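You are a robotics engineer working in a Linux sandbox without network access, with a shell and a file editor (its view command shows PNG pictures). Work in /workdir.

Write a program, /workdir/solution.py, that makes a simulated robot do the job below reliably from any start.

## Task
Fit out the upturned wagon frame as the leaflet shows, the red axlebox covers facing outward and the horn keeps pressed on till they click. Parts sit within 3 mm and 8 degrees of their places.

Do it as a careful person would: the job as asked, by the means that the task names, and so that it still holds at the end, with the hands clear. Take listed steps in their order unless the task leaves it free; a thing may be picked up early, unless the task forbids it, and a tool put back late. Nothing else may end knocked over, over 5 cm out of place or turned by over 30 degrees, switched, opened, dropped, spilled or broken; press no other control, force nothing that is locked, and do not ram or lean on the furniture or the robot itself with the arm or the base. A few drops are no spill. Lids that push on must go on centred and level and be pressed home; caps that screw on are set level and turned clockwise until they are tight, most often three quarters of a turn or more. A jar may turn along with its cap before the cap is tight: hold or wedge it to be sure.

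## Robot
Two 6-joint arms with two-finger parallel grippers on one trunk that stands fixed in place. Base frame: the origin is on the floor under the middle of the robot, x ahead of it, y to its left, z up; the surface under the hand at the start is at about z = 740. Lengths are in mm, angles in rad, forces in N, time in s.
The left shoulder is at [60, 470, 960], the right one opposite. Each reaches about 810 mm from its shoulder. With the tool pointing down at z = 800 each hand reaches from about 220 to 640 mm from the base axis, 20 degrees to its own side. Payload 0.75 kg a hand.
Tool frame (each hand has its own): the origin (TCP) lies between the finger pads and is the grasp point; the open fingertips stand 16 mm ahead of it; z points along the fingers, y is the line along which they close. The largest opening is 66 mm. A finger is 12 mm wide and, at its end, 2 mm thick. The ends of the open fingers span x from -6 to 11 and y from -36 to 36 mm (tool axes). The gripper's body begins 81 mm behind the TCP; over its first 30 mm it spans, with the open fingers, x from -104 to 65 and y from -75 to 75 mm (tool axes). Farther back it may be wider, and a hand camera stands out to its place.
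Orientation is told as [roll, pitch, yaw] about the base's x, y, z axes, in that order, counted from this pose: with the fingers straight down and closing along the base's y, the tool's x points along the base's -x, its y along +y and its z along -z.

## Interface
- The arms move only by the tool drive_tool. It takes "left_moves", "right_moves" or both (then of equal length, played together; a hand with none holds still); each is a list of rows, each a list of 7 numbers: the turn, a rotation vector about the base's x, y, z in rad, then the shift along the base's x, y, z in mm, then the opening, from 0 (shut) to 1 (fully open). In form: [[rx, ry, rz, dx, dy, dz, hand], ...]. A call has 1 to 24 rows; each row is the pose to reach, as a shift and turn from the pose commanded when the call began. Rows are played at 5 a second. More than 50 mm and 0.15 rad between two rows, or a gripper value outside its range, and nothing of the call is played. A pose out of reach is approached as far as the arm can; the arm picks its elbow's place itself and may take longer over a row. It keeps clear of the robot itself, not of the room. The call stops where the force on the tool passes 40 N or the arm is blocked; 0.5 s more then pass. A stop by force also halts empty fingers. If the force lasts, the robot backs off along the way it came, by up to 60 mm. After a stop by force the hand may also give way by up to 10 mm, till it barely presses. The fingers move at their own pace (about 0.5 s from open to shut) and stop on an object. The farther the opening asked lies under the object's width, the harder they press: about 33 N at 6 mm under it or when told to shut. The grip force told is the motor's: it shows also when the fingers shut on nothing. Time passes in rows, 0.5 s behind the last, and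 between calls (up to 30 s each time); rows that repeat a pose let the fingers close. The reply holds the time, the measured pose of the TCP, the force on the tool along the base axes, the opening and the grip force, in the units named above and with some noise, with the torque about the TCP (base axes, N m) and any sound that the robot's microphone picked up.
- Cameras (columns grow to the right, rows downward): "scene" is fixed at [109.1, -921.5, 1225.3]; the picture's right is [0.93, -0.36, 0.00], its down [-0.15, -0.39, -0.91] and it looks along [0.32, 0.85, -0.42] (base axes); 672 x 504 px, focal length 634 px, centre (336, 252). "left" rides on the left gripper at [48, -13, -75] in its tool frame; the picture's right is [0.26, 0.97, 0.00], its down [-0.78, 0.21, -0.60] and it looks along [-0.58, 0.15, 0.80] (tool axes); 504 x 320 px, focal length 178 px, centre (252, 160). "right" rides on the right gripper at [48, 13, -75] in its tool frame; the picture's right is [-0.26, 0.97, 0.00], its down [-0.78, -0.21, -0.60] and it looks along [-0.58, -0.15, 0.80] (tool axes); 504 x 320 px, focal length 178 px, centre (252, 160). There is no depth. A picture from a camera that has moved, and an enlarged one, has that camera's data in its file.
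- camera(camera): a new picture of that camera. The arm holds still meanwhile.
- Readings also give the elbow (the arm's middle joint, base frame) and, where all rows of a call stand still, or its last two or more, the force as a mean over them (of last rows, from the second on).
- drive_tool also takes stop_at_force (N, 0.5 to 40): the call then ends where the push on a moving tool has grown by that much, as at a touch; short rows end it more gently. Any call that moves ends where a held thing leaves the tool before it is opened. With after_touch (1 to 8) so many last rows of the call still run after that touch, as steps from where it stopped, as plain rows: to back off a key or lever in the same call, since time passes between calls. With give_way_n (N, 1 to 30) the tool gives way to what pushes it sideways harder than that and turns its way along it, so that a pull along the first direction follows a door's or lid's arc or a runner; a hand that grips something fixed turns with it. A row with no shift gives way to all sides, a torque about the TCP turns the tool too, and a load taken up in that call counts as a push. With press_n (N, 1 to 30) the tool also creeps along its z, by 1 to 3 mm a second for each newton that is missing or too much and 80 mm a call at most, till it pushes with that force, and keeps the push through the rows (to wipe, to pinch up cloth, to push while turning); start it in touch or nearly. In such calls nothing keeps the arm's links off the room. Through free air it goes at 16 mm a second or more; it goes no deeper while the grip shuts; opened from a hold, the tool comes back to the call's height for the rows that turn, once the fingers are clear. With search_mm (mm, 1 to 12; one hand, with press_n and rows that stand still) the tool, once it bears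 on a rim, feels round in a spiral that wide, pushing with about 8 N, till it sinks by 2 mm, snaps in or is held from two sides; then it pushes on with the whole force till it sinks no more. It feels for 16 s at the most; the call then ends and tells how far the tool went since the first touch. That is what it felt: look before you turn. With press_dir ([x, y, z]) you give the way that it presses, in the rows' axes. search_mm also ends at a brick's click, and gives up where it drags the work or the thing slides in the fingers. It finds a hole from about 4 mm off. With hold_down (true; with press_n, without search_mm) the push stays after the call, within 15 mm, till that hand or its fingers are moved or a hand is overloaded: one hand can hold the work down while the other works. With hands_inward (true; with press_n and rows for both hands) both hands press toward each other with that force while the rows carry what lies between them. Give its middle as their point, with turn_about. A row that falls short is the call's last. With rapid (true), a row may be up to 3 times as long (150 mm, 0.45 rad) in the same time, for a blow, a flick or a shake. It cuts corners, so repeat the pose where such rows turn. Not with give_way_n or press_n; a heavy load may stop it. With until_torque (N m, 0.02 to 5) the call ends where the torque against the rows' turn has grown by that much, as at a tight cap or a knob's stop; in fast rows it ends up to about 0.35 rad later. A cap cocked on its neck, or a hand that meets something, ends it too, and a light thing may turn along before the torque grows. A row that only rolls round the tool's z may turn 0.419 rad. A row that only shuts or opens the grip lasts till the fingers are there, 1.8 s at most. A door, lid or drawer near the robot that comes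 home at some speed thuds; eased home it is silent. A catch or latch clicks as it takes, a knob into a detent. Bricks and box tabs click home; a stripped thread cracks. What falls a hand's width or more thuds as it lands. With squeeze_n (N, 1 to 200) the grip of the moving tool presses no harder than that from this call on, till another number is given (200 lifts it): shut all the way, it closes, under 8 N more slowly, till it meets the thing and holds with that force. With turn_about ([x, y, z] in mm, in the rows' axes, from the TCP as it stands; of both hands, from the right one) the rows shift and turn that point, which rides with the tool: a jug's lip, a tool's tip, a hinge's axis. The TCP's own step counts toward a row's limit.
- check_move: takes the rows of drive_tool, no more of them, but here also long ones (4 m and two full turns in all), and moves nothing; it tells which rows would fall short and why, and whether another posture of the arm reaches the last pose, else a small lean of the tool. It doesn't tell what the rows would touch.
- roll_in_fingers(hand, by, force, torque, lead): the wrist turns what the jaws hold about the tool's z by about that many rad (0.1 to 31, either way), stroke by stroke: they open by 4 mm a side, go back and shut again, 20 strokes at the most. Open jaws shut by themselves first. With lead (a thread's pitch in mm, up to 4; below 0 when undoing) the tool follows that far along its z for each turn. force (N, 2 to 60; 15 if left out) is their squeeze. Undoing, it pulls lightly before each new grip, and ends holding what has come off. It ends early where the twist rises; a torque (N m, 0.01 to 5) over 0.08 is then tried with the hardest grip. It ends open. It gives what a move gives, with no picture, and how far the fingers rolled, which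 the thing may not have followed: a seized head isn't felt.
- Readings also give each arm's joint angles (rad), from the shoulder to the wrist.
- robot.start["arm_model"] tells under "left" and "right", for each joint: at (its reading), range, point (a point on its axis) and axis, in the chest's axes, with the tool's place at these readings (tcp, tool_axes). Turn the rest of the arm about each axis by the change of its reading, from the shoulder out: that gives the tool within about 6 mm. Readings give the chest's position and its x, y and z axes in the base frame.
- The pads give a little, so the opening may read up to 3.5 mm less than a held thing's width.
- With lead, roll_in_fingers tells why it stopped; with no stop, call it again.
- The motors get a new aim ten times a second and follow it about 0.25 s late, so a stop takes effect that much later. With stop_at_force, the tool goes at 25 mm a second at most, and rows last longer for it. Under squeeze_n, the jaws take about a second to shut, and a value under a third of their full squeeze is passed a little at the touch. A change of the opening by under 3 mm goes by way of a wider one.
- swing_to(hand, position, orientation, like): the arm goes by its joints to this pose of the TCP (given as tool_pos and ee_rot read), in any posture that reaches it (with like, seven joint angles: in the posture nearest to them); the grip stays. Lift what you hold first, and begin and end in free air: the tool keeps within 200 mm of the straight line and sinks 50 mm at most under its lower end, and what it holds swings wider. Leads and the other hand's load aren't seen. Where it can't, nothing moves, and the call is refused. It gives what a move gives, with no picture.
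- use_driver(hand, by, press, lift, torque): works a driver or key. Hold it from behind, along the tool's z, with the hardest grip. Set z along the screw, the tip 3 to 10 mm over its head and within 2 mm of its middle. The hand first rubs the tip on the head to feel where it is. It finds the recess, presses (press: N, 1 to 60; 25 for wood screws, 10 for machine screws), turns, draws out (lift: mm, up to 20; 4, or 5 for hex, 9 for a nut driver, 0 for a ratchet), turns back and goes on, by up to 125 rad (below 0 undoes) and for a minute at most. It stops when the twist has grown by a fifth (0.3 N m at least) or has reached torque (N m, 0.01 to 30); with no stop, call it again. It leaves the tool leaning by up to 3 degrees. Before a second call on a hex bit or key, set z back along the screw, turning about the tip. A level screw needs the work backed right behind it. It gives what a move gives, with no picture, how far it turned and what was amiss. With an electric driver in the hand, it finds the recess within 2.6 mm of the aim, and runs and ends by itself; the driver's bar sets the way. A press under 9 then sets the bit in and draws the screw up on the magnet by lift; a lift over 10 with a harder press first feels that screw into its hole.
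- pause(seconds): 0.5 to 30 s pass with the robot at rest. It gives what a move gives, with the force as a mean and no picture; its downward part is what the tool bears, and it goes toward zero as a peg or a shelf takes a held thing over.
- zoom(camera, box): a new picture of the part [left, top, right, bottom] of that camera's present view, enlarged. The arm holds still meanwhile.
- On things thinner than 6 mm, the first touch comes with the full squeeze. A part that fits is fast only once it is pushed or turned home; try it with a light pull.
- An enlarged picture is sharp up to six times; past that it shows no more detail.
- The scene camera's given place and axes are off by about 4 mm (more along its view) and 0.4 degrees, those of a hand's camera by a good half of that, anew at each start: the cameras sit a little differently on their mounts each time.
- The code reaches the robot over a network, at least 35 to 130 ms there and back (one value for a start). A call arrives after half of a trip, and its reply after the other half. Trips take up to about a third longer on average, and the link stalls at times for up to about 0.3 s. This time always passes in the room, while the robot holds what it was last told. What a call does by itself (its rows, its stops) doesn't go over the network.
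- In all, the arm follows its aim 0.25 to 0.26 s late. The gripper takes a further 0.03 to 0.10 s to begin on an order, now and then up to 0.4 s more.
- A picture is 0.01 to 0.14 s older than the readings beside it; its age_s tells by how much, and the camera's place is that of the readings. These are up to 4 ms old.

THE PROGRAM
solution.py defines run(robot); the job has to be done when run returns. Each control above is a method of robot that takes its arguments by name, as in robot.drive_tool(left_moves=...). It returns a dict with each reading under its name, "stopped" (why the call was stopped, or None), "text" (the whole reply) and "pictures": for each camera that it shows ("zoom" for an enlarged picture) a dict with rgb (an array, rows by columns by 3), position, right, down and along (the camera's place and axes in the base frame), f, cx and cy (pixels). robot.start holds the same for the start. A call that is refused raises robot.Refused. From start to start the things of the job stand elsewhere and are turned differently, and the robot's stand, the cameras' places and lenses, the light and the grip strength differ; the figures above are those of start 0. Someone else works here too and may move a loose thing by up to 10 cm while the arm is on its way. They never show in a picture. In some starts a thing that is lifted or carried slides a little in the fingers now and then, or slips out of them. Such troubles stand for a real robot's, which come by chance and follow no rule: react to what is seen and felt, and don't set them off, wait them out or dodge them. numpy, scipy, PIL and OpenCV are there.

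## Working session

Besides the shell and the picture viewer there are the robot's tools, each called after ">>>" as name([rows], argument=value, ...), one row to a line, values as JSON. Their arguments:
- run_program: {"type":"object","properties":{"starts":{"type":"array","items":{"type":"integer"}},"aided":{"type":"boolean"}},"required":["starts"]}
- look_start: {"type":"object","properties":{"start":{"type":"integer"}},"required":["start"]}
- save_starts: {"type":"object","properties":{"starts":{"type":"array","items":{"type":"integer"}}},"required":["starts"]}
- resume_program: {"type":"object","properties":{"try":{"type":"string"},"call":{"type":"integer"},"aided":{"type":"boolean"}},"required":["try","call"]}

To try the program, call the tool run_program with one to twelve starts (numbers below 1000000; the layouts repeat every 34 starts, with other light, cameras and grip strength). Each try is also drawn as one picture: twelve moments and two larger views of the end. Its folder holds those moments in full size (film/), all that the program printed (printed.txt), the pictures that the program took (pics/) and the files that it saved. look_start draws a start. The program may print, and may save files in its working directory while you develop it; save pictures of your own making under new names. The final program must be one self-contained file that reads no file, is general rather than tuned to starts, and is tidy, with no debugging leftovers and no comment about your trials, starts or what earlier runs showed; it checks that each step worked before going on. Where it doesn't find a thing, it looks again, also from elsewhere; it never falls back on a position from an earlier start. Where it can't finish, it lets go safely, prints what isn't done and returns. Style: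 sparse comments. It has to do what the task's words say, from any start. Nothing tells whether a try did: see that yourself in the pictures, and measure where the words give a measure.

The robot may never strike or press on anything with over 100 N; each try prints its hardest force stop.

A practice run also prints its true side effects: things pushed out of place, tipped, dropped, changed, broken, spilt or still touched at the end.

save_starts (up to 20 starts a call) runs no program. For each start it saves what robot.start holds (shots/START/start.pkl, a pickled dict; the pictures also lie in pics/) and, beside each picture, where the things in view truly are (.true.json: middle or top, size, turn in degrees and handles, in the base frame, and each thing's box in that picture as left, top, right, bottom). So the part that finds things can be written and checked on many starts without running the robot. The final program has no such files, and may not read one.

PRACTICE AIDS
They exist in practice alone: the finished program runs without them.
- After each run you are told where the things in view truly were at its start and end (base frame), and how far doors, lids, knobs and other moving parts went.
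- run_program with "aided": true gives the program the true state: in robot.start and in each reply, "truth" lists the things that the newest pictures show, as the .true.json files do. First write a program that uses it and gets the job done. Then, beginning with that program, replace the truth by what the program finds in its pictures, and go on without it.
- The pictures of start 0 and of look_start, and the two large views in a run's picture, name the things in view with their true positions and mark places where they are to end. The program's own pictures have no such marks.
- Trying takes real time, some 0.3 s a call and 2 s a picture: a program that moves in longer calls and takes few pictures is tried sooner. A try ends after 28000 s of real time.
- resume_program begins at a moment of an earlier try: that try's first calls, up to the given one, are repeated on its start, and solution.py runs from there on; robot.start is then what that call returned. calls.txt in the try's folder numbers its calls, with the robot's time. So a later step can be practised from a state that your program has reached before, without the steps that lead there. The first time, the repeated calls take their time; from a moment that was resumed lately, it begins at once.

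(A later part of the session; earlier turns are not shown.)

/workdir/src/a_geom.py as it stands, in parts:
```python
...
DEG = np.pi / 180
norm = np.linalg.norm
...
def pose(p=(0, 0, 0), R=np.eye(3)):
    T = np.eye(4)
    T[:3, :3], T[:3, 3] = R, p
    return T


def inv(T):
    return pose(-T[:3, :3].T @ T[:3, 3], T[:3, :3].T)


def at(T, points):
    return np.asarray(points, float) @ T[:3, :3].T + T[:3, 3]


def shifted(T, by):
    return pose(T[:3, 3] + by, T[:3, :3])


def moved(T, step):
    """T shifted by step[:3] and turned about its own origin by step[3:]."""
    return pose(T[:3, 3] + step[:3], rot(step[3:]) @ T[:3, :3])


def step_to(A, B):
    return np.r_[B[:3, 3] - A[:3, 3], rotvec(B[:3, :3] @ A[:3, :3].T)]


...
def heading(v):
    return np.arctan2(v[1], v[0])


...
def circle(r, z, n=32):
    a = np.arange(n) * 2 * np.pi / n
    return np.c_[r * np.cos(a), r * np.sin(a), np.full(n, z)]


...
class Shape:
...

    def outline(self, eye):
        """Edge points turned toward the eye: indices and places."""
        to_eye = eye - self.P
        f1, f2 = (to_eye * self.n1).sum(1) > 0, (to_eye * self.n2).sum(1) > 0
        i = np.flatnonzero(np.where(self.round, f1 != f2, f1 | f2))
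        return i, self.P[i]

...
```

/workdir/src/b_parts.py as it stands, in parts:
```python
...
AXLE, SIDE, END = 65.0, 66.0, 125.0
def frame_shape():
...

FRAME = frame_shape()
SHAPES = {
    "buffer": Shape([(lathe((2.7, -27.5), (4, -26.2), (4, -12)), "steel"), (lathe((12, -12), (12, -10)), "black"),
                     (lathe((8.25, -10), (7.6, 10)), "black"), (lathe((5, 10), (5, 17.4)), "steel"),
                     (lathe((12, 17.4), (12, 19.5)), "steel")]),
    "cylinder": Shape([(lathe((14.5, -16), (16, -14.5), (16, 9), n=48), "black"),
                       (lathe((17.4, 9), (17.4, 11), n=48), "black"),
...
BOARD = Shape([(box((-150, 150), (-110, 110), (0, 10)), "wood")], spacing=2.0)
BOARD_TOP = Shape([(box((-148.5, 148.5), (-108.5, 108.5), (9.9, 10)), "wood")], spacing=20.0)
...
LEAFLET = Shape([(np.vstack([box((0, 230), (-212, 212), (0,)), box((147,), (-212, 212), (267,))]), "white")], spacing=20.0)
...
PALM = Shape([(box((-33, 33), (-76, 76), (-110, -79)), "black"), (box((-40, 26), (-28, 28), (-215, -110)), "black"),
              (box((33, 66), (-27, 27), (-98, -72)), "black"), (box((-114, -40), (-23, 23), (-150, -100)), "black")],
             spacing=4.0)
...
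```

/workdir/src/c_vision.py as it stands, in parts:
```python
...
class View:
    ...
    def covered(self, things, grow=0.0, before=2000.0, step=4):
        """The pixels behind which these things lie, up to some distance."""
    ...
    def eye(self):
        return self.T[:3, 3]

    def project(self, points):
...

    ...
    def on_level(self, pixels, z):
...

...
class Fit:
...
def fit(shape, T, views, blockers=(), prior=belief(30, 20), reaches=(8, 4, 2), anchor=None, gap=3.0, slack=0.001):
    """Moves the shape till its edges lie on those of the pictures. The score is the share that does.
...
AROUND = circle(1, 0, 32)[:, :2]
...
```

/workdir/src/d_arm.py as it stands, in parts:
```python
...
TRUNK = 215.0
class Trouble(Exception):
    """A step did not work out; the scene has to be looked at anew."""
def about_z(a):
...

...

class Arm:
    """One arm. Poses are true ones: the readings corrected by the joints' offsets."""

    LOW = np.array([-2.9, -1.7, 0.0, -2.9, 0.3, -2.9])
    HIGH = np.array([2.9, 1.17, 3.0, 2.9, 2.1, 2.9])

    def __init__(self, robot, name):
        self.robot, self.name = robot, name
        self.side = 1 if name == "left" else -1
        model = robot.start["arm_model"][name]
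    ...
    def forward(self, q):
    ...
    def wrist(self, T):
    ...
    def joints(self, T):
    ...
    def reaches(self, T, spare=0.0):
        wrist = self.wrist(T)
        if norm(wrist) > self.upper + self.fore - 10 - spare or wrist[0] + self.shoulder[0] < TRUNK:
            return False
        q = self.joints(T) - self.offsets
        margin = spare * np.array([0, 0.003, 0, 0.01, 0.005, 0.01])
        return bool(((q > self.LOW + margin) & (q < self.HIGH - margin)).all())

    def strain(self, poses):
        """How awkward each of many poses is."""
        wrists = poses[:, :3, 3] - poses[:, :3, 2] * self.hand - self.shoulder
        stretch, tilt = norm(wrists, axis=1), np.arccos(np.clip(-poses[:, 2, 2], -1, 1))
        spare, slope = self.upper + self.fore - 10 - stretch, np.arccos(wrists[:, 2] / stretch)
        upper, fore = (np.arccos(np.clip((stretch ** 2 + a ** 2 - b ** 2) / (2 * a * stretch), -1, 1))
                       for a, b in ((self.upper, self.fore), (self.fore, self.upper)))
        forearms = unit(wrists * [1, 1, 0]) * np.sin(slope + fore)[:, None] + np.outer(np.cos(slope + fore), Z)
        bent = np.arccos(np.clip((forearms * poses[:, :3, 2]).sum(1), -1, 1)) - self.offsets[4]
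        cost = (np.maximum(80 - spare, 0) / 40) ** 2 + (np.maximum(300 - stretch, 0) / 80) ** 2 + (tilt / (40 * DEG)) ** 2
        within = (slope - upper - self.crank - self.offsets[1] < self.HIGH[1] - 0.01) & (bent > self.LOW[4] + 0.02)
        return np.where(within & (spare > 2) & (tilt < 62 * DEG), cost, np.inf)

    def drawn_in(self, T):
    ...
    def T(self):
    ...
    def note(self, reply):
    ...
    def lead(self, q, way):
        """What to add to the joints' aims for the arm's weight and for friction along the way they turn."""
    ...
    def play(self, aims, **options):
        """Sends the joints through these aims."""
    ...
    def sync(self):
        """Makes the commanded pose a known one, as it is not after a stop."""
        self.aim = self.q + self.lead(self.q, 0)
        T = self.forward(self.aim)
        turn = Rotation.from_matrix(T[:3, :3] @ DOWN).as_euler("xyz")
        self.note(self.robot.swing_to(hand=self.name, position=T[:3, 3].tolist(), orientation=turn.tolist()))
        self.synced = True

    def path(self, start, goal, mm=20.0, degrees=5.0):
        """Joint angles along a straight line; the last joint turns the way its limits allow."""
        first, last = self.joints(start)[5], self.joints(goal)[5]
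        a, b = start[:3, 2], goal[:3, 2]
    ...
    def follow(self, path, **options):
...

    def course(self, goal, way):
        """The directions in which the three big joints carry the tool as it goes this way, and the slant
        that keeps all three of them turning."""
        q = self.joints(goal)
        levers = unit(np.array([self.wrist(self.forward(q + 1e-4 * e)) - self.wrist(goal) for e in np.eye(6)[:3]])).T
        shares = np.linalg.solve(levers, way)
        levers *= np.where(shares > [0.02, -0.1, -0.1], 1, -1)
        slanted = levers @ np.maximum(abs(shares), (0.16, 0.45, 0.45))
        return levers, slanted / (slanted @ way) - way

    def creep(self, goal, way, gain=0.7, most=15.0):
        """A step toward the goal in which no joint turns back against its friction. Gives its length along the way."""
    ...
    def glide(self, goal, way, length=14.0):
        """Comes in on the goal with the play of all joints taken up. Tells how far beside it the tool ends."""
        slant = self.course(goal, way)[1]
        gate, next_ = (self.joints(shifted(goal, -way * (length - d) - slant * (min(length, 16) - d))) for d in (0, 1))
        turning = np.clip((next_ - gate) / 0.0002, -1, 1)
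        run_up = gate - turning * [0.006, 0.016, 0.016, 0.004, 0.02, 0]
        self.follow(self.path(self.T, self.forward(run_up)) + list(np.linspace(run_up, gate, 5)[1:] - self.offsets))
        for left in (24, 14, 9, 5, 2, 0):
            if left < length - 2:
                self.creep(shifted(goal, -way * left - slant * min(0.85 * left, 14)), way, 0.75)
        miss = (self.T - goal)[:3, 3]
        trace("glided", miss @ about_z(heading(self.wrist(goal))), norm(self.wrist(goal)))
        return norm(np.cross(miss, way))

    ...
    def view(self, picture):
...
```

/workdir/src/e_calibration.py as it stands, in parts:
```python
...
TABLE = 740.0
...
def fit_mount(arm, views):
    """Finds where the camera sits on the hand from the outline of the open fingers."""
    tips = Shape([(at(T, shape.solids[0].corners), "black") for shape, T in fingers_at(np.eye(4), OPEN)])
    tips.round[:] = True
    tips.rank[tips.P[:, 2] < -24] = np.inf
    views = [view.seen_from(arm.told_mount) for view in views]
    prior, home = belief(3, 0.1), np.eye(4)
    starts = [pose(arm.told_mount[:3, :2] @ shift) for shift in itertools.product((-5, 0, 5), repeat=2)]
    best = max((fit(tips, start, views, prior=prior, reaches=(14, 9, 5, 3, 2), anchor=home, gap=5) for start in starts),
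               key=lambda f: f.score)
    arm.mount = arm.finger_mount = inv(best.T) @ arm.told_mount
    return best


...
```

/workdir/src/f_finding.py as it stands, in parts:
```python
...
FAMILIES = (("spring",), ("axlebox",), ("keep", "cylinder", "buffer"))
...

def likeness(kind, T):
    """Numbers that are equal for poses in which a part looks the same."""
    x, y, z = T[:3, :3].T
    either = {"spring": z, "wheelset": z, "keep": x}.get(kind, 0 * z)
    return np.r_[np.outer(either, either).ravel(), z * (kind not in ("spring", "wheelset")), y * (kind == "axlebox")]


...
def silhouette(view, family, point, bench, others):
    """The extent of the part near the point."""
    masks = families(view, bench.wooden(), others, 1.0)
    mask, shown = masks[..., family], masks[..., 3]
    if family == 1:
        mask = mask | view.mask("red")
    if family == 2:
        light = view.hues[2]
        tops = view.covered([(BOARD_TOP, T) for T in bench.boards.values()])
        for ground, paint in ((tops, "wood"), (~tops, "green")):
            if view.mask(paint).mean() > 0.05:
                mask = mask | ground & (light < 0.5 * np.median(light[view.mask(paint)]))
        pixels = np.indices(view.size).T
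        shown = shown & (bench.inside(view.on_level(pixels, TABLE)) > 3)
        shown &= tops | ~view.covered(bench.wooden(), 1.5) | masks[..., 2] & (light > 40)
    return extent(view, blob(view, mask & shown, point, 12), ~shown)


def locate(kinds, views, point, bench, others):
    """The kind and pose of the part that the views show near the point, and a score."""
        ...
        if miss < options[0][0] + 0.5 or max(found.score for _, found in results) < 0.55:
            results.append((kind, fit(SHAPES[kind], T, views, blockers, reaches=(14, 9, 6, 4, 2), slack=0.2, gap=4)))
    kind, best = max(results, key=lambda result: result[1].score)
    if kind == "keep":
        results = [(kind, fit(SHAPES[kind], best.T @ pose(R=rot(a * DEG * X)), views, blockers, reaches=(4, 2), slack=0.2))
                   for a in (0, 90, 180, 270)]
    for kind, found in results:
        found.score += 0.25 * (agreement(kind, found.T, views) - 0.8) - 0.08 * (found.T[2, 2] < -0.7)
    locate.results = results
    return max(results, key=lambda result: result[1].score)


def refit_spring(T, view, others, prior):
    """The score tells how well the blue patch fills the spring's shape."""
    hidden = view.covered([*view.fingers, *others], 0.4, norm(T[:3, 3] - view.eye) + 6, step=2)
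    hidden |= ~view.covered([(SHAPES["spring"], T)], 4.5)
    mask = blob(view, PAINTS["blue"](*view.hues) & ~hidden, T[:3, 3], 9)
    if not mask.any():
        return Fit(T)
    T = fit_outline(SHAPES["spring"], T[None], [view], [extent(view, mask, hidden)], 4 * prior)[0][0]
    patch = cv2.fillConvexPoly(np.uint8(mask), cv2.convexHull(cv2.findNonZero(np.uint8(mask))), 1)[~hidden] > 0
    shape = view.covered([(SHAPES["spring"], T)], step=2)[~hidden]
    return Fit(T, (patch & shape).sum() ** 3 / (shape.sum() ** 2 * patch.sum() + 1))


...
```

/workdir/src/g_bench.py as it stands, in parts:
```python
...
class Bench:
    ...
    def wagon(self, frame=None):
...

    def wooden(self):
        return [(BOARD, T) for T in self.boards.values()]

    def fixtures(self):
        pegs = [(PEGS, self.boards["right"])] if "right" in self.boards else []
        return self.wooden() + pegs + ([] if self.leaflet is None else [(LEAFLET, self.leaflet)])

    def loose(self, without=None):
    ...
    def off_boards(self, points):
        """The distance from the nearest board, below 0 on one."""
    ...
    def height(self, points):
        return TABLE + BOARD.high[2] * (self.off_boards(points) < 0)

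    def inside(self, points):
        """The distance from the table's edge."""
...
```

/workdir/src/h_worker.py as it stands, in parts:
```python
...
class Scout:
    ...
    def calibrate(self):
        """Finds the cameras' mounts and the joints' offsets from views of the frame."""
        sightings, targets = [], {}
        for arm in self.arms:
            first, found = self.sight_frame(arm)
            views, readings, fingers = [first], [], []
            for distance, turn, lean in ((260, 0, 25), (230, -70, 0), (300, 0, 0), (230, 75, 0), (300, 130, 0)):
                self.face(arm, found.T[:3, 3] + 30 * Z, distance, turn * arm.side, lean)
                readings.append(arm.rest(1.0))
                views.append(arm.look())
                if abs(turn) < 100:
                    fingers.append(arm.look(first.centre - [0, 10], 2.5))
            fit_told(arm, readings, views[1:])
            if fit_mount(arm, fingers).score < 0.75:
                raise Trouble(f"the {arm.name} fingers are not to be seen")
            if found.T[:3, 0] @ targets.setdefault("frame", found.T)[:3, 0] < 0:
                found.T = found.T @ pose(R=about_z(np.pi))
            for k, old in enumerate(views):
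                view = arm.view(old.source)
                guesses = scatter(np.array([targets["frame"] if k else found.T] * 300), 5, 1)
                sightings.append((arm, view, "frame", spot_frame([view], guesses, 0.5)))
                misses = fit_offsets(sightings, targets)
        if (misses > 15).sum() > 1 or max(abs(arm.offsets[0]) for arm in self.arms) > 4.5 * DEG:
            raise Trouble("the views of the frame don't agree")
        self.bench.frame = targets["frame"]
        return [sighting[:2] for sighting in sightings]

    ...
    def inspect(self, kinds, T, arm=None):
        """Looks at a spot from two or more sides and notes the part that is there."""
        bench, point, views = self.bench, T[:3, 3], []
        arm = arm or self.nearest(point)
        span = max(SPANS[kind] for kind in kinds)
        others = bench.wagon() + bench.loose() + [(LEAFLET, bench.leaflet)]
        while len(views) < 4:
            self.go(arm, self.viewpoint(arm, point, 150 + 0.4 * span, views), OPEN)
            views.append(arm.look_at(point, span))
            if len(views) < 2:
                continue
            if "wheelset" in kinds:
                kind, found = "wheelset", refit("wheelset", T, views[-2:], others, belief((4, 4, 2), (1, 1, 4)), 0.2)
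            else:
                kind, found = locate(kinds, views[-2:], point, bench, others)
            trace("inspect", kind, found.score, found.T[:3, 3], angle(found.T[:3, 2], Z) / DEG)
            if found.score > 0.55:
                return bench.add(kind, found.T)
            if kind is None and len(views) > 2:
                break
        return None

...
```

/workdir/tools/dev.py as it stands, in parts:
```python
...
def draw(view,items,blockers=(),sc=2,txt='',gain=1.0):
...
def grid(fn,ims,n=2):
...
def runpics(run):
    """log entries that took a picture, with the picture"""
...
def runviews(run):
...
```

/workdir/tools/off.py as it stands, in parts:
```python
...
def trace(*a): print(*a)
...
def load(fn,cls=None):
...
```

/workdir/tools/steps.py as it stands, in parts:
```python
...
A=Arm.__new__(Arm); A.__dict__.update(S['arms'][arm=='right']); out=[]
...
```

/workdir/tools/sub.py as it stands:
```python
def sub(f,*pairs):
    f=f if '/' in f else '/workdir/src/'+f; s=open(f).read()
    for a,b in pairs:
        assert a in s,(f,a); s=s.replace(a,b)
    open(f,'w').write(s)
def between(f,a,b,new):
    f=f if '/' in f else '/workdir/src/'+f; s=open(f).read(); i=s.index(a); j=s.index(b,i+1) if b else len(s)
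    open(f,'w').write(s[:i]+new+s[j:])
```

View /workdir/tmp/a.png

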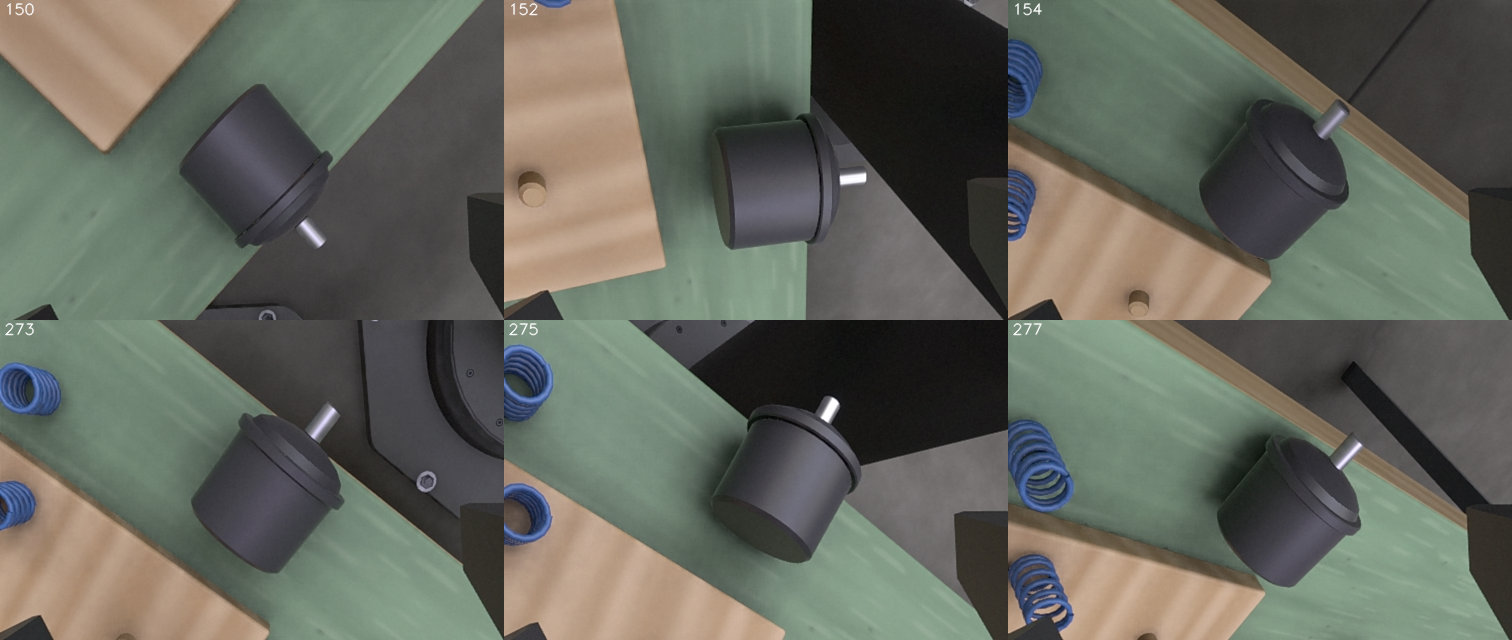

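```bash
cd /workdir && for s in 0 9 15 4; do echo "== $s"; awk '/plan buffer/{p=1} /plan (cyl|spr)/{p=0} /aside|tow/{p=0} p && /plan|lined|press|seated|verify|TROUBLE/ {$2=""; print}' runs/029_start$s/trace.txt | cut -c1-75 | head -52; done
```

```text
== 0
493  plan buffer 3 4.23 left [364.8 270.5 762.0] [1.0 36.0]
517  lined up [17.2 -0.8 -0.2] [0.1 0.2 0.4]
518  press [-13.2 -0.1 -0.6] 0.00 11.42
519  press [-13.1 0.3 -0.7] 0.66 13.40
520  press [-13.2 1.5 0.4] 3.67 16.24
521  press [-13.0 1.5 0.7] 6.62 17.08
522  press [-13.1 1.9 1.4] 9.66 19.54
523  press [9.4 -8.2 0.2] 7.57 15.22
526  TROUBLE the frame has been moved
528  TROUBLE left arm: stopped in row 5 (left hand): the force on the tool 
531  TROUBLE left arm: stopped in row 6 (left hand): the force on the tool 
== 9
289  plan buffer 3 5.70 left [394.8 239.9 761.8] [0.2 36.0]
319  lined up [17.1 -0.3 -0.3] [0.0 0.8 -0.5]
320  press [-14.5 0.0 0.7] 0.05 9.54
321  press [-14.3 0.5 0.3] 0.54 8.74
322  press [-13.2 0.4 -0.5] 3.34 5.35
323  press [-12.9 0.8 -0.1] 6.29 10.15
324  press [-12.9 1.2 0.8] 9.29 13.51
325  press [6.9 -2.4 0.1] 8.76 8.26
328  TROUBLE the frame has been moved
330  TROUBLE left arm: stopped in row 6 (left hand): the force on the tool 
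345  press [-2.3 2.1 3.1] 0.37 3.10
346  press [-0.0 -0.7 1.2] 2.22 4.90
347  press [0.5 -1.5 1.1] 6.99 5.50
358  plan buffer 3 4.83 left [452.8 246.4 762.0] [0.6 36.0]
386  lined up [17.8 -0.1 0.1] [-0.0 -0.0 0.1]
387  press [-15.2 0.5 0.1] 0.08 7.48
388  press [-14.6 0.8 0.8] 0.51 9.21
389  press [-14.3 1.2 0.9] 3.46 9.76
390  press [-13.5 1.1 0.5] 6.31 7.67
391  press [3.3 -1.7 0.3] 6.29 11.10
394  seated [1.4 0.3 -1.0]
399  verify buffer 3 0.66 [0.4 0.1 -0.1] [1.7 -1.9 -0.2]
399  plan buffer 1 4.73 left [452.0 342.1 761.6] [1.2 36.0]
423  lined up [-17.4 0.5 0.2] [0.1 0.7 0.1]
424  press [13.8 -0.1 -0.5] 0.00 7.13
425  press [11.9 -0.2 -0.7] 0.21 6.82
426  press [10.3 0.5 -0.5] 0.45 7.59
427  press [0.9 -0.5 -0.5] 1.77 8.41
428  press [0.7 -0.5 -0.6] 4.73 3.66
431  seated [-1.4 0.3 -0.4]
436  verify buffer 1 0.82 [-1.3 1.1 1.6] [2.4 -2.6 2.5]
436  plan buffer 2 0.56 left [393.3 334.6 761.9] [1.5 24.0]
470  lined up [17.7 0.1 0.4] [-0.0 -0.2 0.2]
471  press [-13.8 -0.6 -0.2] 0.00 6.14
472  press [-13.1 0.4 -0.4] 0.53 5.24
473  press [-13.3 1.0 0.0] 1.26 6.57
474  press [-12.8 1.0 0.4] 4.16 8.32
475  press [-12.7 1.8 0.4] 7.12 8.16
476  press [2.2 -0.2 0.3] 6.71 7.96
479  seated [1.0 0.6 -0.1]
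484  verify buffer 2 0.87 [1.4 0.2 1.8] [-3.1 3.4 -0.3]
484  plan buffer 0 9.18 left [743.8 374.1 752.0] [31.6 18.0]
509  lined up [-17.0 -0.5 0.6] [0.1 0.4 0.1]
510  press [13.4 -0.2 0.4] 0.00 5.60
511  press [11.1 -0.7 0.3] 0.16 6.04
512  press [8.6 0.3 0.2] 0.27 4.89
513  press [5.8 -0.6 0.2] 0.33 3.98
514  press [2.0 0.1 0.1] 0.13 5.77
515  press [0.7 0.4 0.0] 0.54 4.91
516  press [0.1 0.1 0.4] 1.08 6.08
517  press [-0.1 0.1 0.4] 4.03 8.64
518  press [-0.6 0.4 0.5] 6.91 8.92
== 15
490  plan buffer 3 1.07 left [364.4 416.0 761.9] [0.3 30.0]
516  lined up [16.7 0.2 0.6] [-0.1 0.4 0.1]
517  press [-14.2 -0.5 -0.0] 0.10 7.60
518  press [-13.5 0.3 -0.5] 0.63 7.48
519  press [-5.7 -1.3 -0.5] 1.87 5.30
520  press [-1.0 -1.2 -0.9] 3.79 10.38
521  press [-0.8 -1.1 -1.0] 6.75 10.78
524  seated [0.8 0.4 0.2]
529  verify buffer 3 0.84 [1.5 0.4 2.0] [-3.3 3.0 -0.7]
529  plan buffer 1 0.68 left [421.8 424.2 762.4] [3.0 24.0]
543  TROUBLE left arm: stopped in row 2 (left hand): the held thing left th
553  verify buffer 3 0.75 [1.5 0.1 1.7] [-2.1 2.0 -0.7]
630  plan buffer 1 0.67 left [416.6 437.6 761.9] [1.2 24.0]
655  lined up [-17.5 0.3 -0.7] [0.1 -0.2 0.3]
656  press [14.5 -0.6 0.3] 0.00 5.36
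657  press [13.2 0.6 0.2] 0.38 4.80
658  press [9.1 0.2 -0.2] 0.13 4.37
659  press [6.8 0.3 0.2] 0.29 4.38
660  press [3.7 0.1 -0.2] 0.26 5.05
661  press [0.8 0.0 -0.1] 0.30 4.56
662  press [0.8 0.2 0.0] 0.96 4.96
663  press [0.6 0.3 0.2] 3.91 6.72
664  press [0.4 0.9 0.7] 6.88 9.01
667  seated [-0.8 -0.4 0.1]
672  verify buffer 1 0.83 [-1.3 -0.1 1.9] [3.5 -3.3 -0.2]
672  plan buffer 2 0.05 left [361.8 320.5 761.9] [2.8 6.0]
696  lined up [17.7 -1.6 1.0] [-0.2 1.4 0.1]
703  lined up [17.5 -0.4 -0.3] [-0.2 0.2 -0.3]
704  press [-14.0 -0.6 0.4] 0.00 7.70
705  press [-13.2 0.0 0.4] 0.64 8.00
706  press [-13.2 0.4 0.4] 1.51 7.62
707  press [-12.8 0.5 0.1] 4.41 11.00
708  press [-0.5 -1.3 -0.5] 3.80 10.81
709  press [-0.4 -1.1 -0.4] 6.76 9.99
712  seated [0.9 0.6 0.3]
717  verify buffer 2 0.86 [1.2 0.2 1.6] [-2.8 2.6 -0.5]
717  plan buffer 0 0.02 left [420.0 328.3 763.0] [5.2 0.0]
741  lined up [-16.7 0.3 1.1] [-0.0 -0.4 -0.0]
748  lined up [-18.2 0.4 -0.3] [-0.0 0.2 0.1]
749  press [15.0 -0.4 -0.3] 0.00 3.70
750  press [12.2 -0.1 0.1] 0.04 4.00
751  press [9.6 0.0 0.1] 0.17 3.33
752  press [7.9 0.4 -0.1] 0.56 4.08
753  press [3.3 -0.1 0.0] 0.09 3.36
754  press [1.5 0.3 0.0] 0.44 3.20
755  press [0.7 0.1 0.1] 1.08 3.08
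756  press [0.6 0.3 0.2] 4.04 4.26
757  press [-0.2 0.6 0.2] 6.80 7.73
760  seated [-1.1 -0.3 -0.1]
765  verify buffer 0 0.79 [-1.2 0.1 1.6] [3.0 -2.7 0.3]
765  TROUBLE a cylinder is not to be found
850  TROUBLE a cylinder is not to be found
== 4
362  plan buffer 3 5.60 left [352.6 236.6 761.8] [0.1 36.0]
388  lined up [17.5 -0.2 -0.5] [-0.0 0.1 0.4]
389  press [-15.1 0.4 0.7] 0.14 13.75
390  press [-14.2 1.0 -0.1] 0.57 14.90
391  press [-14.0 1.4 0.1] 3.53 17.07
392  press [-13.5 1.3 0.7] 6.42 19.44
393  press [-12.7 0.8 0.9] 9.27 16.75
394  press [2.6 -3.7 -1.2] 9.07 11.42
397  seated [0.9 3.6 -0.6]
402  verify buffer 3 0.69 [1.1 0.9 1.4] [-3.1 2.5 -2.4]
402  plan buffer 1 1.01 left [336.6 331.2 761.6] [0.9 24.0]
432  lined up [-17.9 -0.8 -0.3] [-0.0 -1.3 -0.2]
433  press [14.5 0.9 -0.6] 0.00 1.28
434  press [13.6 0.6 -0.9] 0.45 0.54
435  press [13.5 0.7 -1.1] 1.03 1.46
436  press [0.9 0.1 -1.1] 1.43 0.71
437  press [0.6 -0.1 -1.1] 4.38 4.04
438  press [0.4 0.1 -1.0] 7.33 5.86
441  seated [-0.8 0.1 1.4]
446  verify buffer 1 0.70 [-1.0 0.0 1.8] [3.4 -2.8 -0.4]
446  plan buffer 2 0.80 left [410.1 255.8 762.1] [1.0 24.0]
463  TROUBLE left arm: out of reach
477  press [0.1 0.5 3.2] 0.83 3.40
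478  press [-0.1 1.2 -0.3] 0.00 3.10
479  press [0.1 0.5 -0.8] 4.17 10.90
480  press [0.0 0.0 -1.0] 6.82 15.60
493  verify buffer 3 0.84 [1.2 0.5 1.8] [-2.4 2.0 -1.6]
496  verify buffer 1 0.77 [-0.9 -0.2 0.9] [3.0 -2.4 -0.6]
496  plan buffer 2 0.82 left [383.2 238.5 761.7] [1.6 24.0]
515  TROUBLE left arm: out of reach
529  press [-0.2 0.5 1.8] 0.00 3.40
530  press [-0.5 0.5 -0.8] 0.67 3.50
531  press [-0.5 0.1 -1.0] 5.34 11.80
543  verify buffer 3 0.82 [1.2 0.5 1.9] [-2.5 2.1 -1.7]
546  verify buffer 1 0.78 [-1.0 -0.1 0.9] [3.1 -2.5 -0.7]
546  plan buffer 2 0.81 left [379.2 239.3 762.0] [1.4 24.0]
565  TROUBLE left arm: out of reach
579  press [-0.7 -0.5 3.7] 0.00 3.50
580  press [-0.6 -0.5 1.7] 1.65 7.10
581  press [0.1 -0.8 0.1] 3.97 7.10
582  press [0.1 -1.3 -0.5] 7.96 13.90
594  verify buffer 3 0.82 [1.2 0.4 1.8] [-2.5 2.0 -1.7]
597  verify buffer 1 0.61 [-0.0 -0.0 -0.2] [-1.1 0.9 -0.2]
597  plan buffer 2 0.81 left [393.0 349.6 761.8] [1.6 24.0]
615  TROUBLE left arm: out of reach
629  press [0.1 -0.2 3.0] 0.16 3.90
630  press [0.1 0.1 -0.4] 0.00 3.80
631  press [0.0 -0.1 -1.3] 3.48 11.20
632  press [0.4 -0.3 -1.9] 7.48 20.40
646  verify buffer 3 0.83 [1.2 0.4 1.6] [-2.6 2.1 -1.6]
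649  verify buffer 1 0.61 [-0.0 -0.1 -0.4] [-1.2 1.0 -0.4]
649  plan buffer 2 0.78 left [381.4 337.9 762.2] [2.1 24.0]
```

```bash
cd /workdir && export OMP_NUM_THREADS=1 && cat tools/steps.py && cat > tmp/q3.py <<'E'
exec(open('/workdir/tools/off.py').read())
import glob
rows=[]
for run,st in(('029_start9',289),('029_start9',358),('029_start0',493),('029_start4',362),('029_start15',630),('029_start9',569),('029_start9',189)):
    J=load(f'{run}/S{st}'); L=pickle.load(open(f'runs/{run}/log.pkl','rb'))
    C={A.name:A.forward(A.aim) for A in J.arms}
    for l in L:
        if l['n']<=st or l['name']!='drive_tool': continue
        r=l['rep']; A=J.arms['right_moves' in l['args']]
        if r['stopped'] or any('reach' in k for k in r): break
        row=np.array(l['args'][A.name+'_moves'][-1]); C[A.name]=moved(C[A.name],np.r_[row[3:6],row[:3]])
        A.note(r); aim=A.joints(C[A.name]); T=A.forward(A.q)
        Jac=np.array([step_to(T,A.forward(A.q+1e-5*e))/1e-5 for e in np.eye(6)])
        tau=Jac@np.r_[A.force/1000,r[A.name+'_ft_torque']]
        rows.append(np.r_[(aim-A.q)*1000,tau])
        if (run,st)in(('029_start9',289),('029_start0',493)) and (316<=l['n']<=325 or 515<l['n']<524): print(l['n'],np.round(rows[-1][:6]),tau)
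R=np.array(rows); print(len(R))
for j in range(6):
    k=abs(R[:,j])<200
    p=np.polyfit(R[k,j],R[k,6+j],1); print(j,'kp %.1f'%(-p[0]*1000),'r %.2f'%np.corrcoef(R[k,j],R[k,6+j])[0,1],np.percentile(R[k,j],[2,15,85,98]),np.percentile(R[k,6+j],[15,85]))
E
python tmp/q3.py
```

```text
# steps.py RUN STATE arm a b : tool positions (radial,tangential,z) relative to call b
exec(open('/workdir/tools/dev.py').read())
run,st,arm=sys.argv[1:4]; a,b=map(int,sys.argv[4:6])
L=pickle.load(open(f'runs/{run}/log.pkl','rb')); S=pickle.load(open(f'runs/{st}.pkl','rb'))
A=Arm.__new__(Arm); A.__dict__.update(S['arms'][arm=='right']); out=[]
for l in L:
    if a<=l['n']<=b:
        if 'q' in l: A.q=l['q']
        else: A.note(l['last'])
        out.append((l,A.T,A.q.copy()))
T0=out[-1][1]; R=about_z(heading(A.wrist(T0))); print('wrist',A.wrist(T0)@R)
for l,T,q in out:
    m=l['args'].get(arm+'_moves'); s=step_to(T0,T)
    print(l['n'],l['name'][:4],(s[:3]@R).round(1),(s[3:]@R/DEG).round(1),((q-out[-1][2])*1e3).round().astype(int),*((len(m),(np.array(m[-1][3:6])@R).round(1)) if m else ()))
316 [  3. -47.  -2.  -1.  -7.   5.] [-2.13  1.86 -2.64 -0.16 -3.17  0.03]
317 [  3. -41. -11.   1.  -2.   6.] [-1.66  1.16 -3.06 -0.06 -3.21  0.05]
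320 [  2. -43.  -7.   2.  -5.   3.] [-1.63  1.8  -2.72 -0.11 -3.1   0.01]
321 [  6. -45.  -1.   5.  -9.   2.] [-1.41  1.64 -2.57 -0.07 -2.87  0.02]
322 [ 28. -43. -12.   3.   6.  -6.] [-2.21  3.76  0.68 -0.51 -0.99 -0.01]
323 [ 52. -42. -13.   5.   7.  -2.] [-4.43  2.78 -0.88 -0.77 -2.16 -0.02]
324 [ 78. -40. -13.   6.   5.   1.] [-6.08  2.92 -1.38 -0.89 -2.66  0.07]
325 [ 72. -39. -16.  14.   4.  -2.] [-4.75  3.3   0.72 -1.   -0.9  -0.12]
518 [  3. -42.  -7.  -0.  -3.   6.] [-0.85  1.2  -3.02  0.04 -2.83 -0.05]
519 [  6. -46.  -0.   3.  -3.   2.] [-1.64  1.32 -3.39 -0.08 -3.25 -0.04]
520 [ 28. -39. -14.  -2.  11.   2.] [-3.1   2.22 -3.36 -0.39 -3.63 -0.04]
521 [ 49. -40. -10.   0.  10.   6.] [-4.14  2.09 -3.34 -0.58 -3.72 -0.06]
522 [ 72. -40.  -9.  -1.  11.   9.] [-6.17  1.75 -3.51 -0.82 -3.93 -0.01]
523 [ 57. -43.  -5.   4.   2.  13.] [-4.91  0.92 -2.99 -0.6  -2.99 -0.06]
771
0 kp 73.3 r -0.88 [-32.18  -5.25   2.77  51.83] [-0.52  0.46]
1 kp 68.9 r -0.62 [-47.78 -41.47  -2.14   3.37] [-1.69  2.21]
2 kp 190.7 r -0.68 [-28.89 -15.87   2.33   8.4 ] [-3.2  3.1]
3 kp 17.3 r -0.39 [-9.37 -4.65  5.43 13.76] [-0.15  0.12]
4 kp -54.6 r 0.19 [-14.49  -7.66   6.43  13.01] [-2.69  1.78]
5 kp 1.5 r -0.20 [-16.72  -8.14   5.54  10.98] [-0.06  0.05]
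```

```bash
cd /workdir && export OMP_NUM_THREADS=1 && cat > tmp/q4.py <<'E'
exec(open('/workdir/tools/dev.py').read())
ims=[]
for run,ns in(('029_start9',(319,423,470,509)),('029_start15',(703,748))):
    L,E=runpics(run)
    for e in E:
        if e['n'] in ns:
            im=(255*(e['pic']['rgb'][:,:,::-1]/255)**.8).astype(np.uint8).copy(); cv2.putText(im,str(e['n']),(4,14),0,.5,(255,255,255),1,cv2.LINE_AA); ims.append(im)
grid('a.png',ims,3)
E
python tmp/q4.py
```

```text
(no output)
```

View /workdir/tmp/a.png

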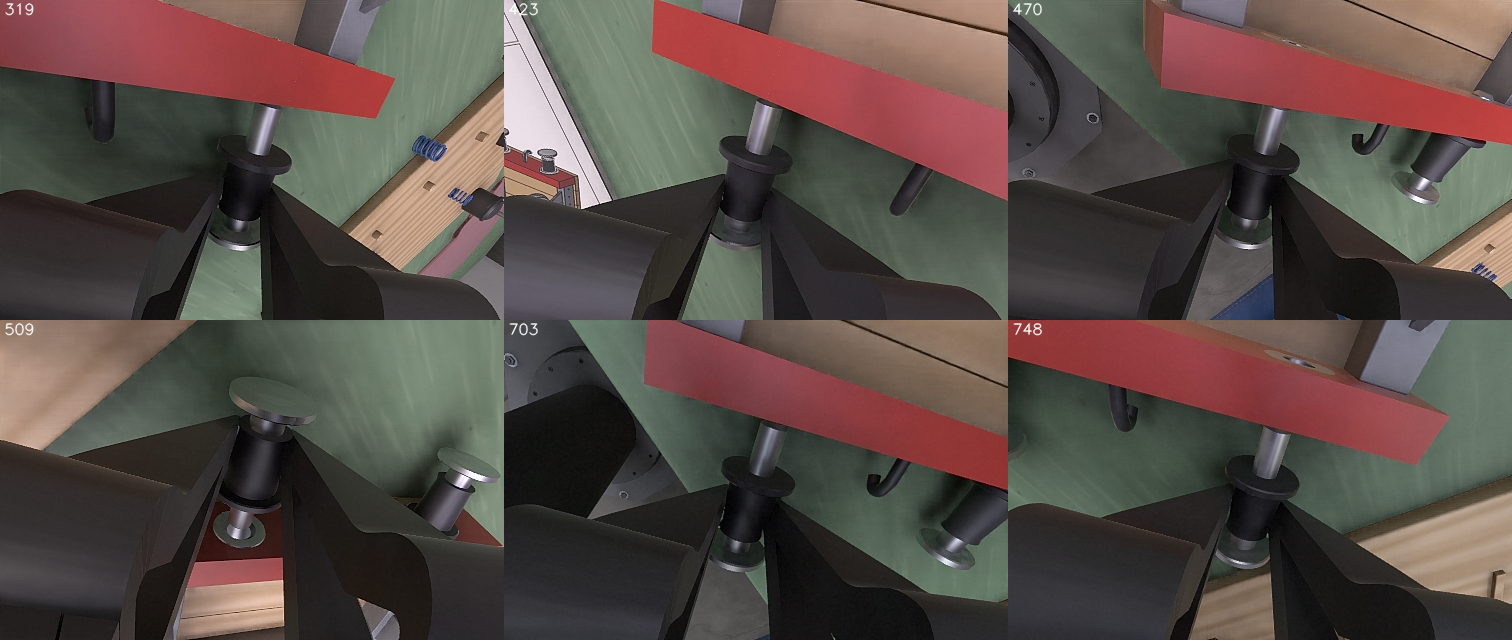

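```bash
cd /workdir && export OMP_NUM_THREADS=1 && cat > tmp/ed.py <<'E'
exec(open('/workdir/tools/sub.py').read())
# --- arm
sub('d_arm.py',
('''class Arm:
''','''def trunk_room(poses):
    """How far the hand stays from the robot's body in each pose."""
    corners = PALM.hull @ poses[:, :3, :3].transpose(0, 2, 1) + poses[:, None, :3, 3]
    return np.maximum(corners[..., 0] - 172, corners[..., 2] - 915).min(1)


class Arm:
'''),
('''        if norm(wrist) > self.upper + self.fore - 10 - spare or wrist[0] + self.shoulder[0] < TRUNK:
            return False
''','''        if norm(wrist) > self.upper + self.fore - 10 - spare:
            return False
        if wrist[0] + self.shoulder[0] < TRUNK or trunk_room(T[None])[0] < 10:
            return False
'''),
('''        within = (slope - upper - self.crank - self.offsets[1] < self.HIGH[1] - 0.01) & (bent > self.LOW[4] + 0.02)
        return np.where(within & (spare > 2) & (tilt < 62 * DEG), cost, np.inf)
''','''        room = np.minimum(trunk_room(poses) - 10, wrists[:, 0] + self.shoulder[0] - TRUNK)
        cost += (np.maximum(25 - room, 0) / 20) ** 2
        within = (slope - upper - self.crank - self.offsets[1] < self.HIGH[1] - 0.01) & (bent > self.LOW[4] + 0.02)
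        return np.where(within & (spare > 2) & (room > 0) & (tilt < 62 * DEG), cost, np.inf)
'''),
('''        self.note(self.robot.swing_to(hand=self.name, position=T[:3, 3].tolist(), orientation=turn.tolist()))
        self.synced = True
''','''        try:
            self.note(self.robot.swing_to(hand=self.name, position=T[:3, 3].tolist(), orientation=turn.tolist()))
            self.synced = True
        except self.robot.Refused:
            self.aim = self.q.copy()
'''),
('''    def course(self, goal, way):
''','''    def rock(self):
        """Sways shoulder and elbow through their friction, so that a load that has caught can find its way."""
        middle = self.lead(self.q, 0)
        sway = 2 * (middle - self.lead(self.q, np.sign(self.aim - self.q - middle)))
        aim = self.aim
        for corner in ((1, 0), (1, 1), (0, 1), (0, 0)):
            before = self.T
            self.play([aim + sway * [0, *corner, 0, 0, 0]] * 2)
            trace("rock", corner, (self.T - before)[:3, 3] @ about_z(heading(self.wrist(before))), sway[1:3] * 1000)

    def course(self, goal, way):
'''))
between('d_arm.py','''        slant = self.course(goal, way)[1]
        gate, next_''','''        miss = (self.T - goal)[:3, 3]
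        trace("glided"''','''        def station(left):
            return shifted(goal, -way * left - slant * min(0.85 * left, 4.5 + 0.7 * max(left + 14 - length, 0)))

        slant, start, path = self.course(goal, way)[1], self.T, []
        gate = self.joints(station(length))
        turning = np.clip((self.joints(shifted(station(length), way + slant)) - gate) / 0.0002, -1, 1)
        run_up = gate - turning * [0.006, 0.014, 0.022, 0.004, 0.02, 0]
        if (goal - start)[:3, 3] @ way < length - 22:
            start = shifted(goal, (10 - length) * way)
            path = self.path(self.T, start, 8)
        self.follow(path + self.path(start, self.forward(run_up)) + list(np.linspace(run_up, gate, 5)[1:] - self.offsets))
        for left in (46, 39, 30, 21, 14, 9, 5, 2, 0):
            if left < length - 2:
                before = self.T
                if self.creep(station(left), way, 0.75) - (self.T - before)[:3, 3] @ way > 7:
                    raise Trouble(f"something holds the {self.name} hand back")
''')
# --- finding
sub('b_parts.py',('''FRAME = frame_shape()
''','''FRAME = frame_shape()
FLOOR, IRONWORK = FRAME.subset(slice(1)), FRAME.subset(slice(1, None))
'''))
sub('a_geom.py',('''    def outline(self, eye):
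''','''    def subset(self, which):
        """Some of the solids, as an obstacle."""
        other = copy.copy(self)
        other.solids = self.solids[which]
        return other

    def outline(self, eye):
'''))
sub('g_bench.py',('''    def wooden(self):
        return [(BOARD, T) for T in self.boards.values()]
''','''    def wooden(self):
        return [(BOARD, T) for T in self.boards.values()] + [(FLOOR, self.frame)]

    def known(self):
        """All that is no ground for a part to lie on."""
        return [(IRONWORK, self.frame), *self.wagon()[1:], *self.loose(), (LEAFLET, self.leaflet)]
'''),
('''        return self.wooden() + pegs + (''','''        return [(BOARD, T) for T in self.boards.values()] + pegs + ('''),
('''        return TABLE + BOARD.high[2] * (self.off_boards(points) < 0)
''','''        return TABLE + np.where(self.off_boards(points) < 0, BOARD.high[2], 6.0 * self.on_frame(points))

    def on_frame(self, points):
        return (abs(at(inv(self.frame), points)[..., :2]) < (END, 78)).all(-1)
'''))
sub('f_finding.py',
('bench.wagon() + bench.loose() + [(LEAFLET, bench.leaflet)]','bench.known()'),
('''        tops = view.covered([(BOARD_TOP, T) for T in bench.boards.values()])
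''','''        tops = view.covered([(BOARD_TOP, T) for T in bench.boards.values()] + [(FLOOR, bench.frame)])
'''),
('''        pixels = np.indices(view.size).T
        shown = shown & (bench.inside(view.on_level(pixels, TABLE)) > 3)
''','''        inside = bench.inside(view.on_level(np.indices(view.size).T, TABLE))
        table = ndimage.binary_erosion(filled(ndimage.binary_opening(view.mask("green"), iterations=2)), iterations=3)
        shown = shown & (table & (inside > -10) | (inside > 20))
'''),
('''def likeness(kind, T):''','''def filled(mask):
    """The mask's convex hull."""
    mask = np.uint8(mask)
    return (cv2.fillConvexPoly(mask, cv2.convexHull(cv2.findNonZero(mask)), 1) if mask.any() else mask) > 0


def likeness(kind, T):'''),
('cv2.fillConvexPoly(np.uint8(mask), cv2.convexHull(cv2.findNonZero(np.uint8(mask))), 1)[~hidden] > 0','filled(mask)[~hidden]'),
('    locate.results = results\n',''))
sub('h_worker.py',('        others = bench.wagon() + bench.loose() + [(LEAFLET, bench.leaflet)]\n','        others = bench.known()\n'))
E
python tmp/ed.py && cat > tmp/q5.py <<'E'
exec(open('/workdir/tools/off.py').read())
J=load('029_start15/S204'); B=J.bench; L,E=runviews('029_start15'); V={e['n']:e['v'] for e in E}
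for a,b in((150,152),(152,154),(273,275),(275,277)):
    k,f=locate(FAMILIES[2],[V[a],V[b]],np.array([294,-190,748.]),B,B.known()); print(k,f.score,f.T[:3,3],f.T[:3,2])
# fit_mount scores
for run in('029_start0','029_start4','029_start9'):
    L,E=runviews(run); S=sorted(glob.glob(f'runs/{run}/S*.pkl'))[0]; J=load(S[5:-4])
    Z_=[e for e in E if e['name']=='zoom' and 'calibrate' in e['stack']]
    for k in range(0,len(Z_),4):
        A=J.arms[Z_[k]['arm']=='right']; f=fit_mount(A,[e['v'] for e in Z_[k:k+4]]); print(run,A.name,'%.2f'%f.score,f.T[:3,3])
E
python tmp/q5.py
```

```text
cylinder 0.6349586447416897 [ 291.77 -186.69  755.75] [-1.    0.06  0.06]
cylinder 0.3637680688561435 [ 293.16 -186.56  755.89] [-0.99 -0.04  0.1 ]
cylinder 0.6466966132480165 [ 292.49 -187.18  756.21] [-1.    0.05  0.07]
cylinder 0.3056133020545753 [ 293.48 -187.8   755.3 ] [0.06 0.95 0.31]
029_start0 left 0.72 [ 0.96 -3.24 -0.24]
029_start0 left 0.71 [ 0.73 -3.39  0.43]
029_start0 left 0.71 [ 0.49 -3.56  1.14]
029_start0 left 0.96 [ 1.81 -2.65 -2.82]
029_start0 right 0.97 [-1.98 -0.16  1.01]
029_start4 left 0.97 [-0.18 -0.03  3.26]
029_start4 right 0.97 [-0.97  0.24 -1.14]
029_start9 left 0.98 [-2.61 -3.52  2.47]
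029_start9 right 0.97 [2.57 3.12 1.51]
```

```bash
cd /workdir && export OMP_NUM_THREADS=1 && cat > tmp/ed.py <<'E'
exec(open('/workdir/tools/sub.py').read())
between('e_calibration.py','    starts = [pose(arm.told_mount','    arm.mount = arm.finger_mount','''    best = Fit(home)
    for shift in sorted(itertools.product((-4, 0, 4), repeat=3), key=norm):
        found = fit(tips, pose(shift), views, prior=prior, reaches=(14, 9, 5, 3, 2), anchor=home, gap=5)
        best = max(best, found, key=lambda f: f.score)
        if best.score > 0.94:
            break
''')
sub('h_worker.py',('fit_mount(arm, fingers).score < 0.75','fit_mount(arm, fingers).score < 0.8'))
E
python tmp/ed.py; cat >> tmp/q5.py <<'E'
J=load('029_start15/S204'); B=J.bench; ims=[]
for a,b in((150,152),(152,154),(275,277)):
    k,f=locate(FAMILIES[2],[V[a],V[b]],np.array([294,-190,748.]),B,B.known())
    for n in(a,b):
        im=draw(V[n],[(SHAPES[k],f.T)],sc=1,txt='%d %.2f'%(n,f.score),gain=1.3); r,ok=silhouette(V[n],2,np.array([294,-190,748.]),B,B.known())
        for d,x,o in zip(AROUND,r,ok):
            c=V[n].project(f.T[:3,3]); p=c+d*(x-c@d); cv2.circle(im,tuple(p.astype(int)),2,(0,255,0) if o else (0,0,255),-1)
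        ims.append(im)
grid('a.png',ims[0::2]+ims[1::2],3)
E
python tmp/q5.py | tail -9
```

```text
029_start0 left 0.96 [ 1.81 -2.65 -2.79]
029_start0 left 0.95 [ 1.81 -2.66 -2.79]
029_start0 left 0.96 [ 1.81 -2.66 -2.8 ]
029_start0 left 0.96 [ 1.81 -2.65 -2.82]
029_start0 right 0.97 [-1.98 -0.16  1.01]
029_start4 left 0.97 [-0.18 -0.03  3.26]
029_start4 right 0.97 [-0.97  0.24 -1.14]
029_start9 left 0.98 [-2.61 -3.52  2.47]
029_start9 right 0.97 [2.57 3.12 1.51]
```

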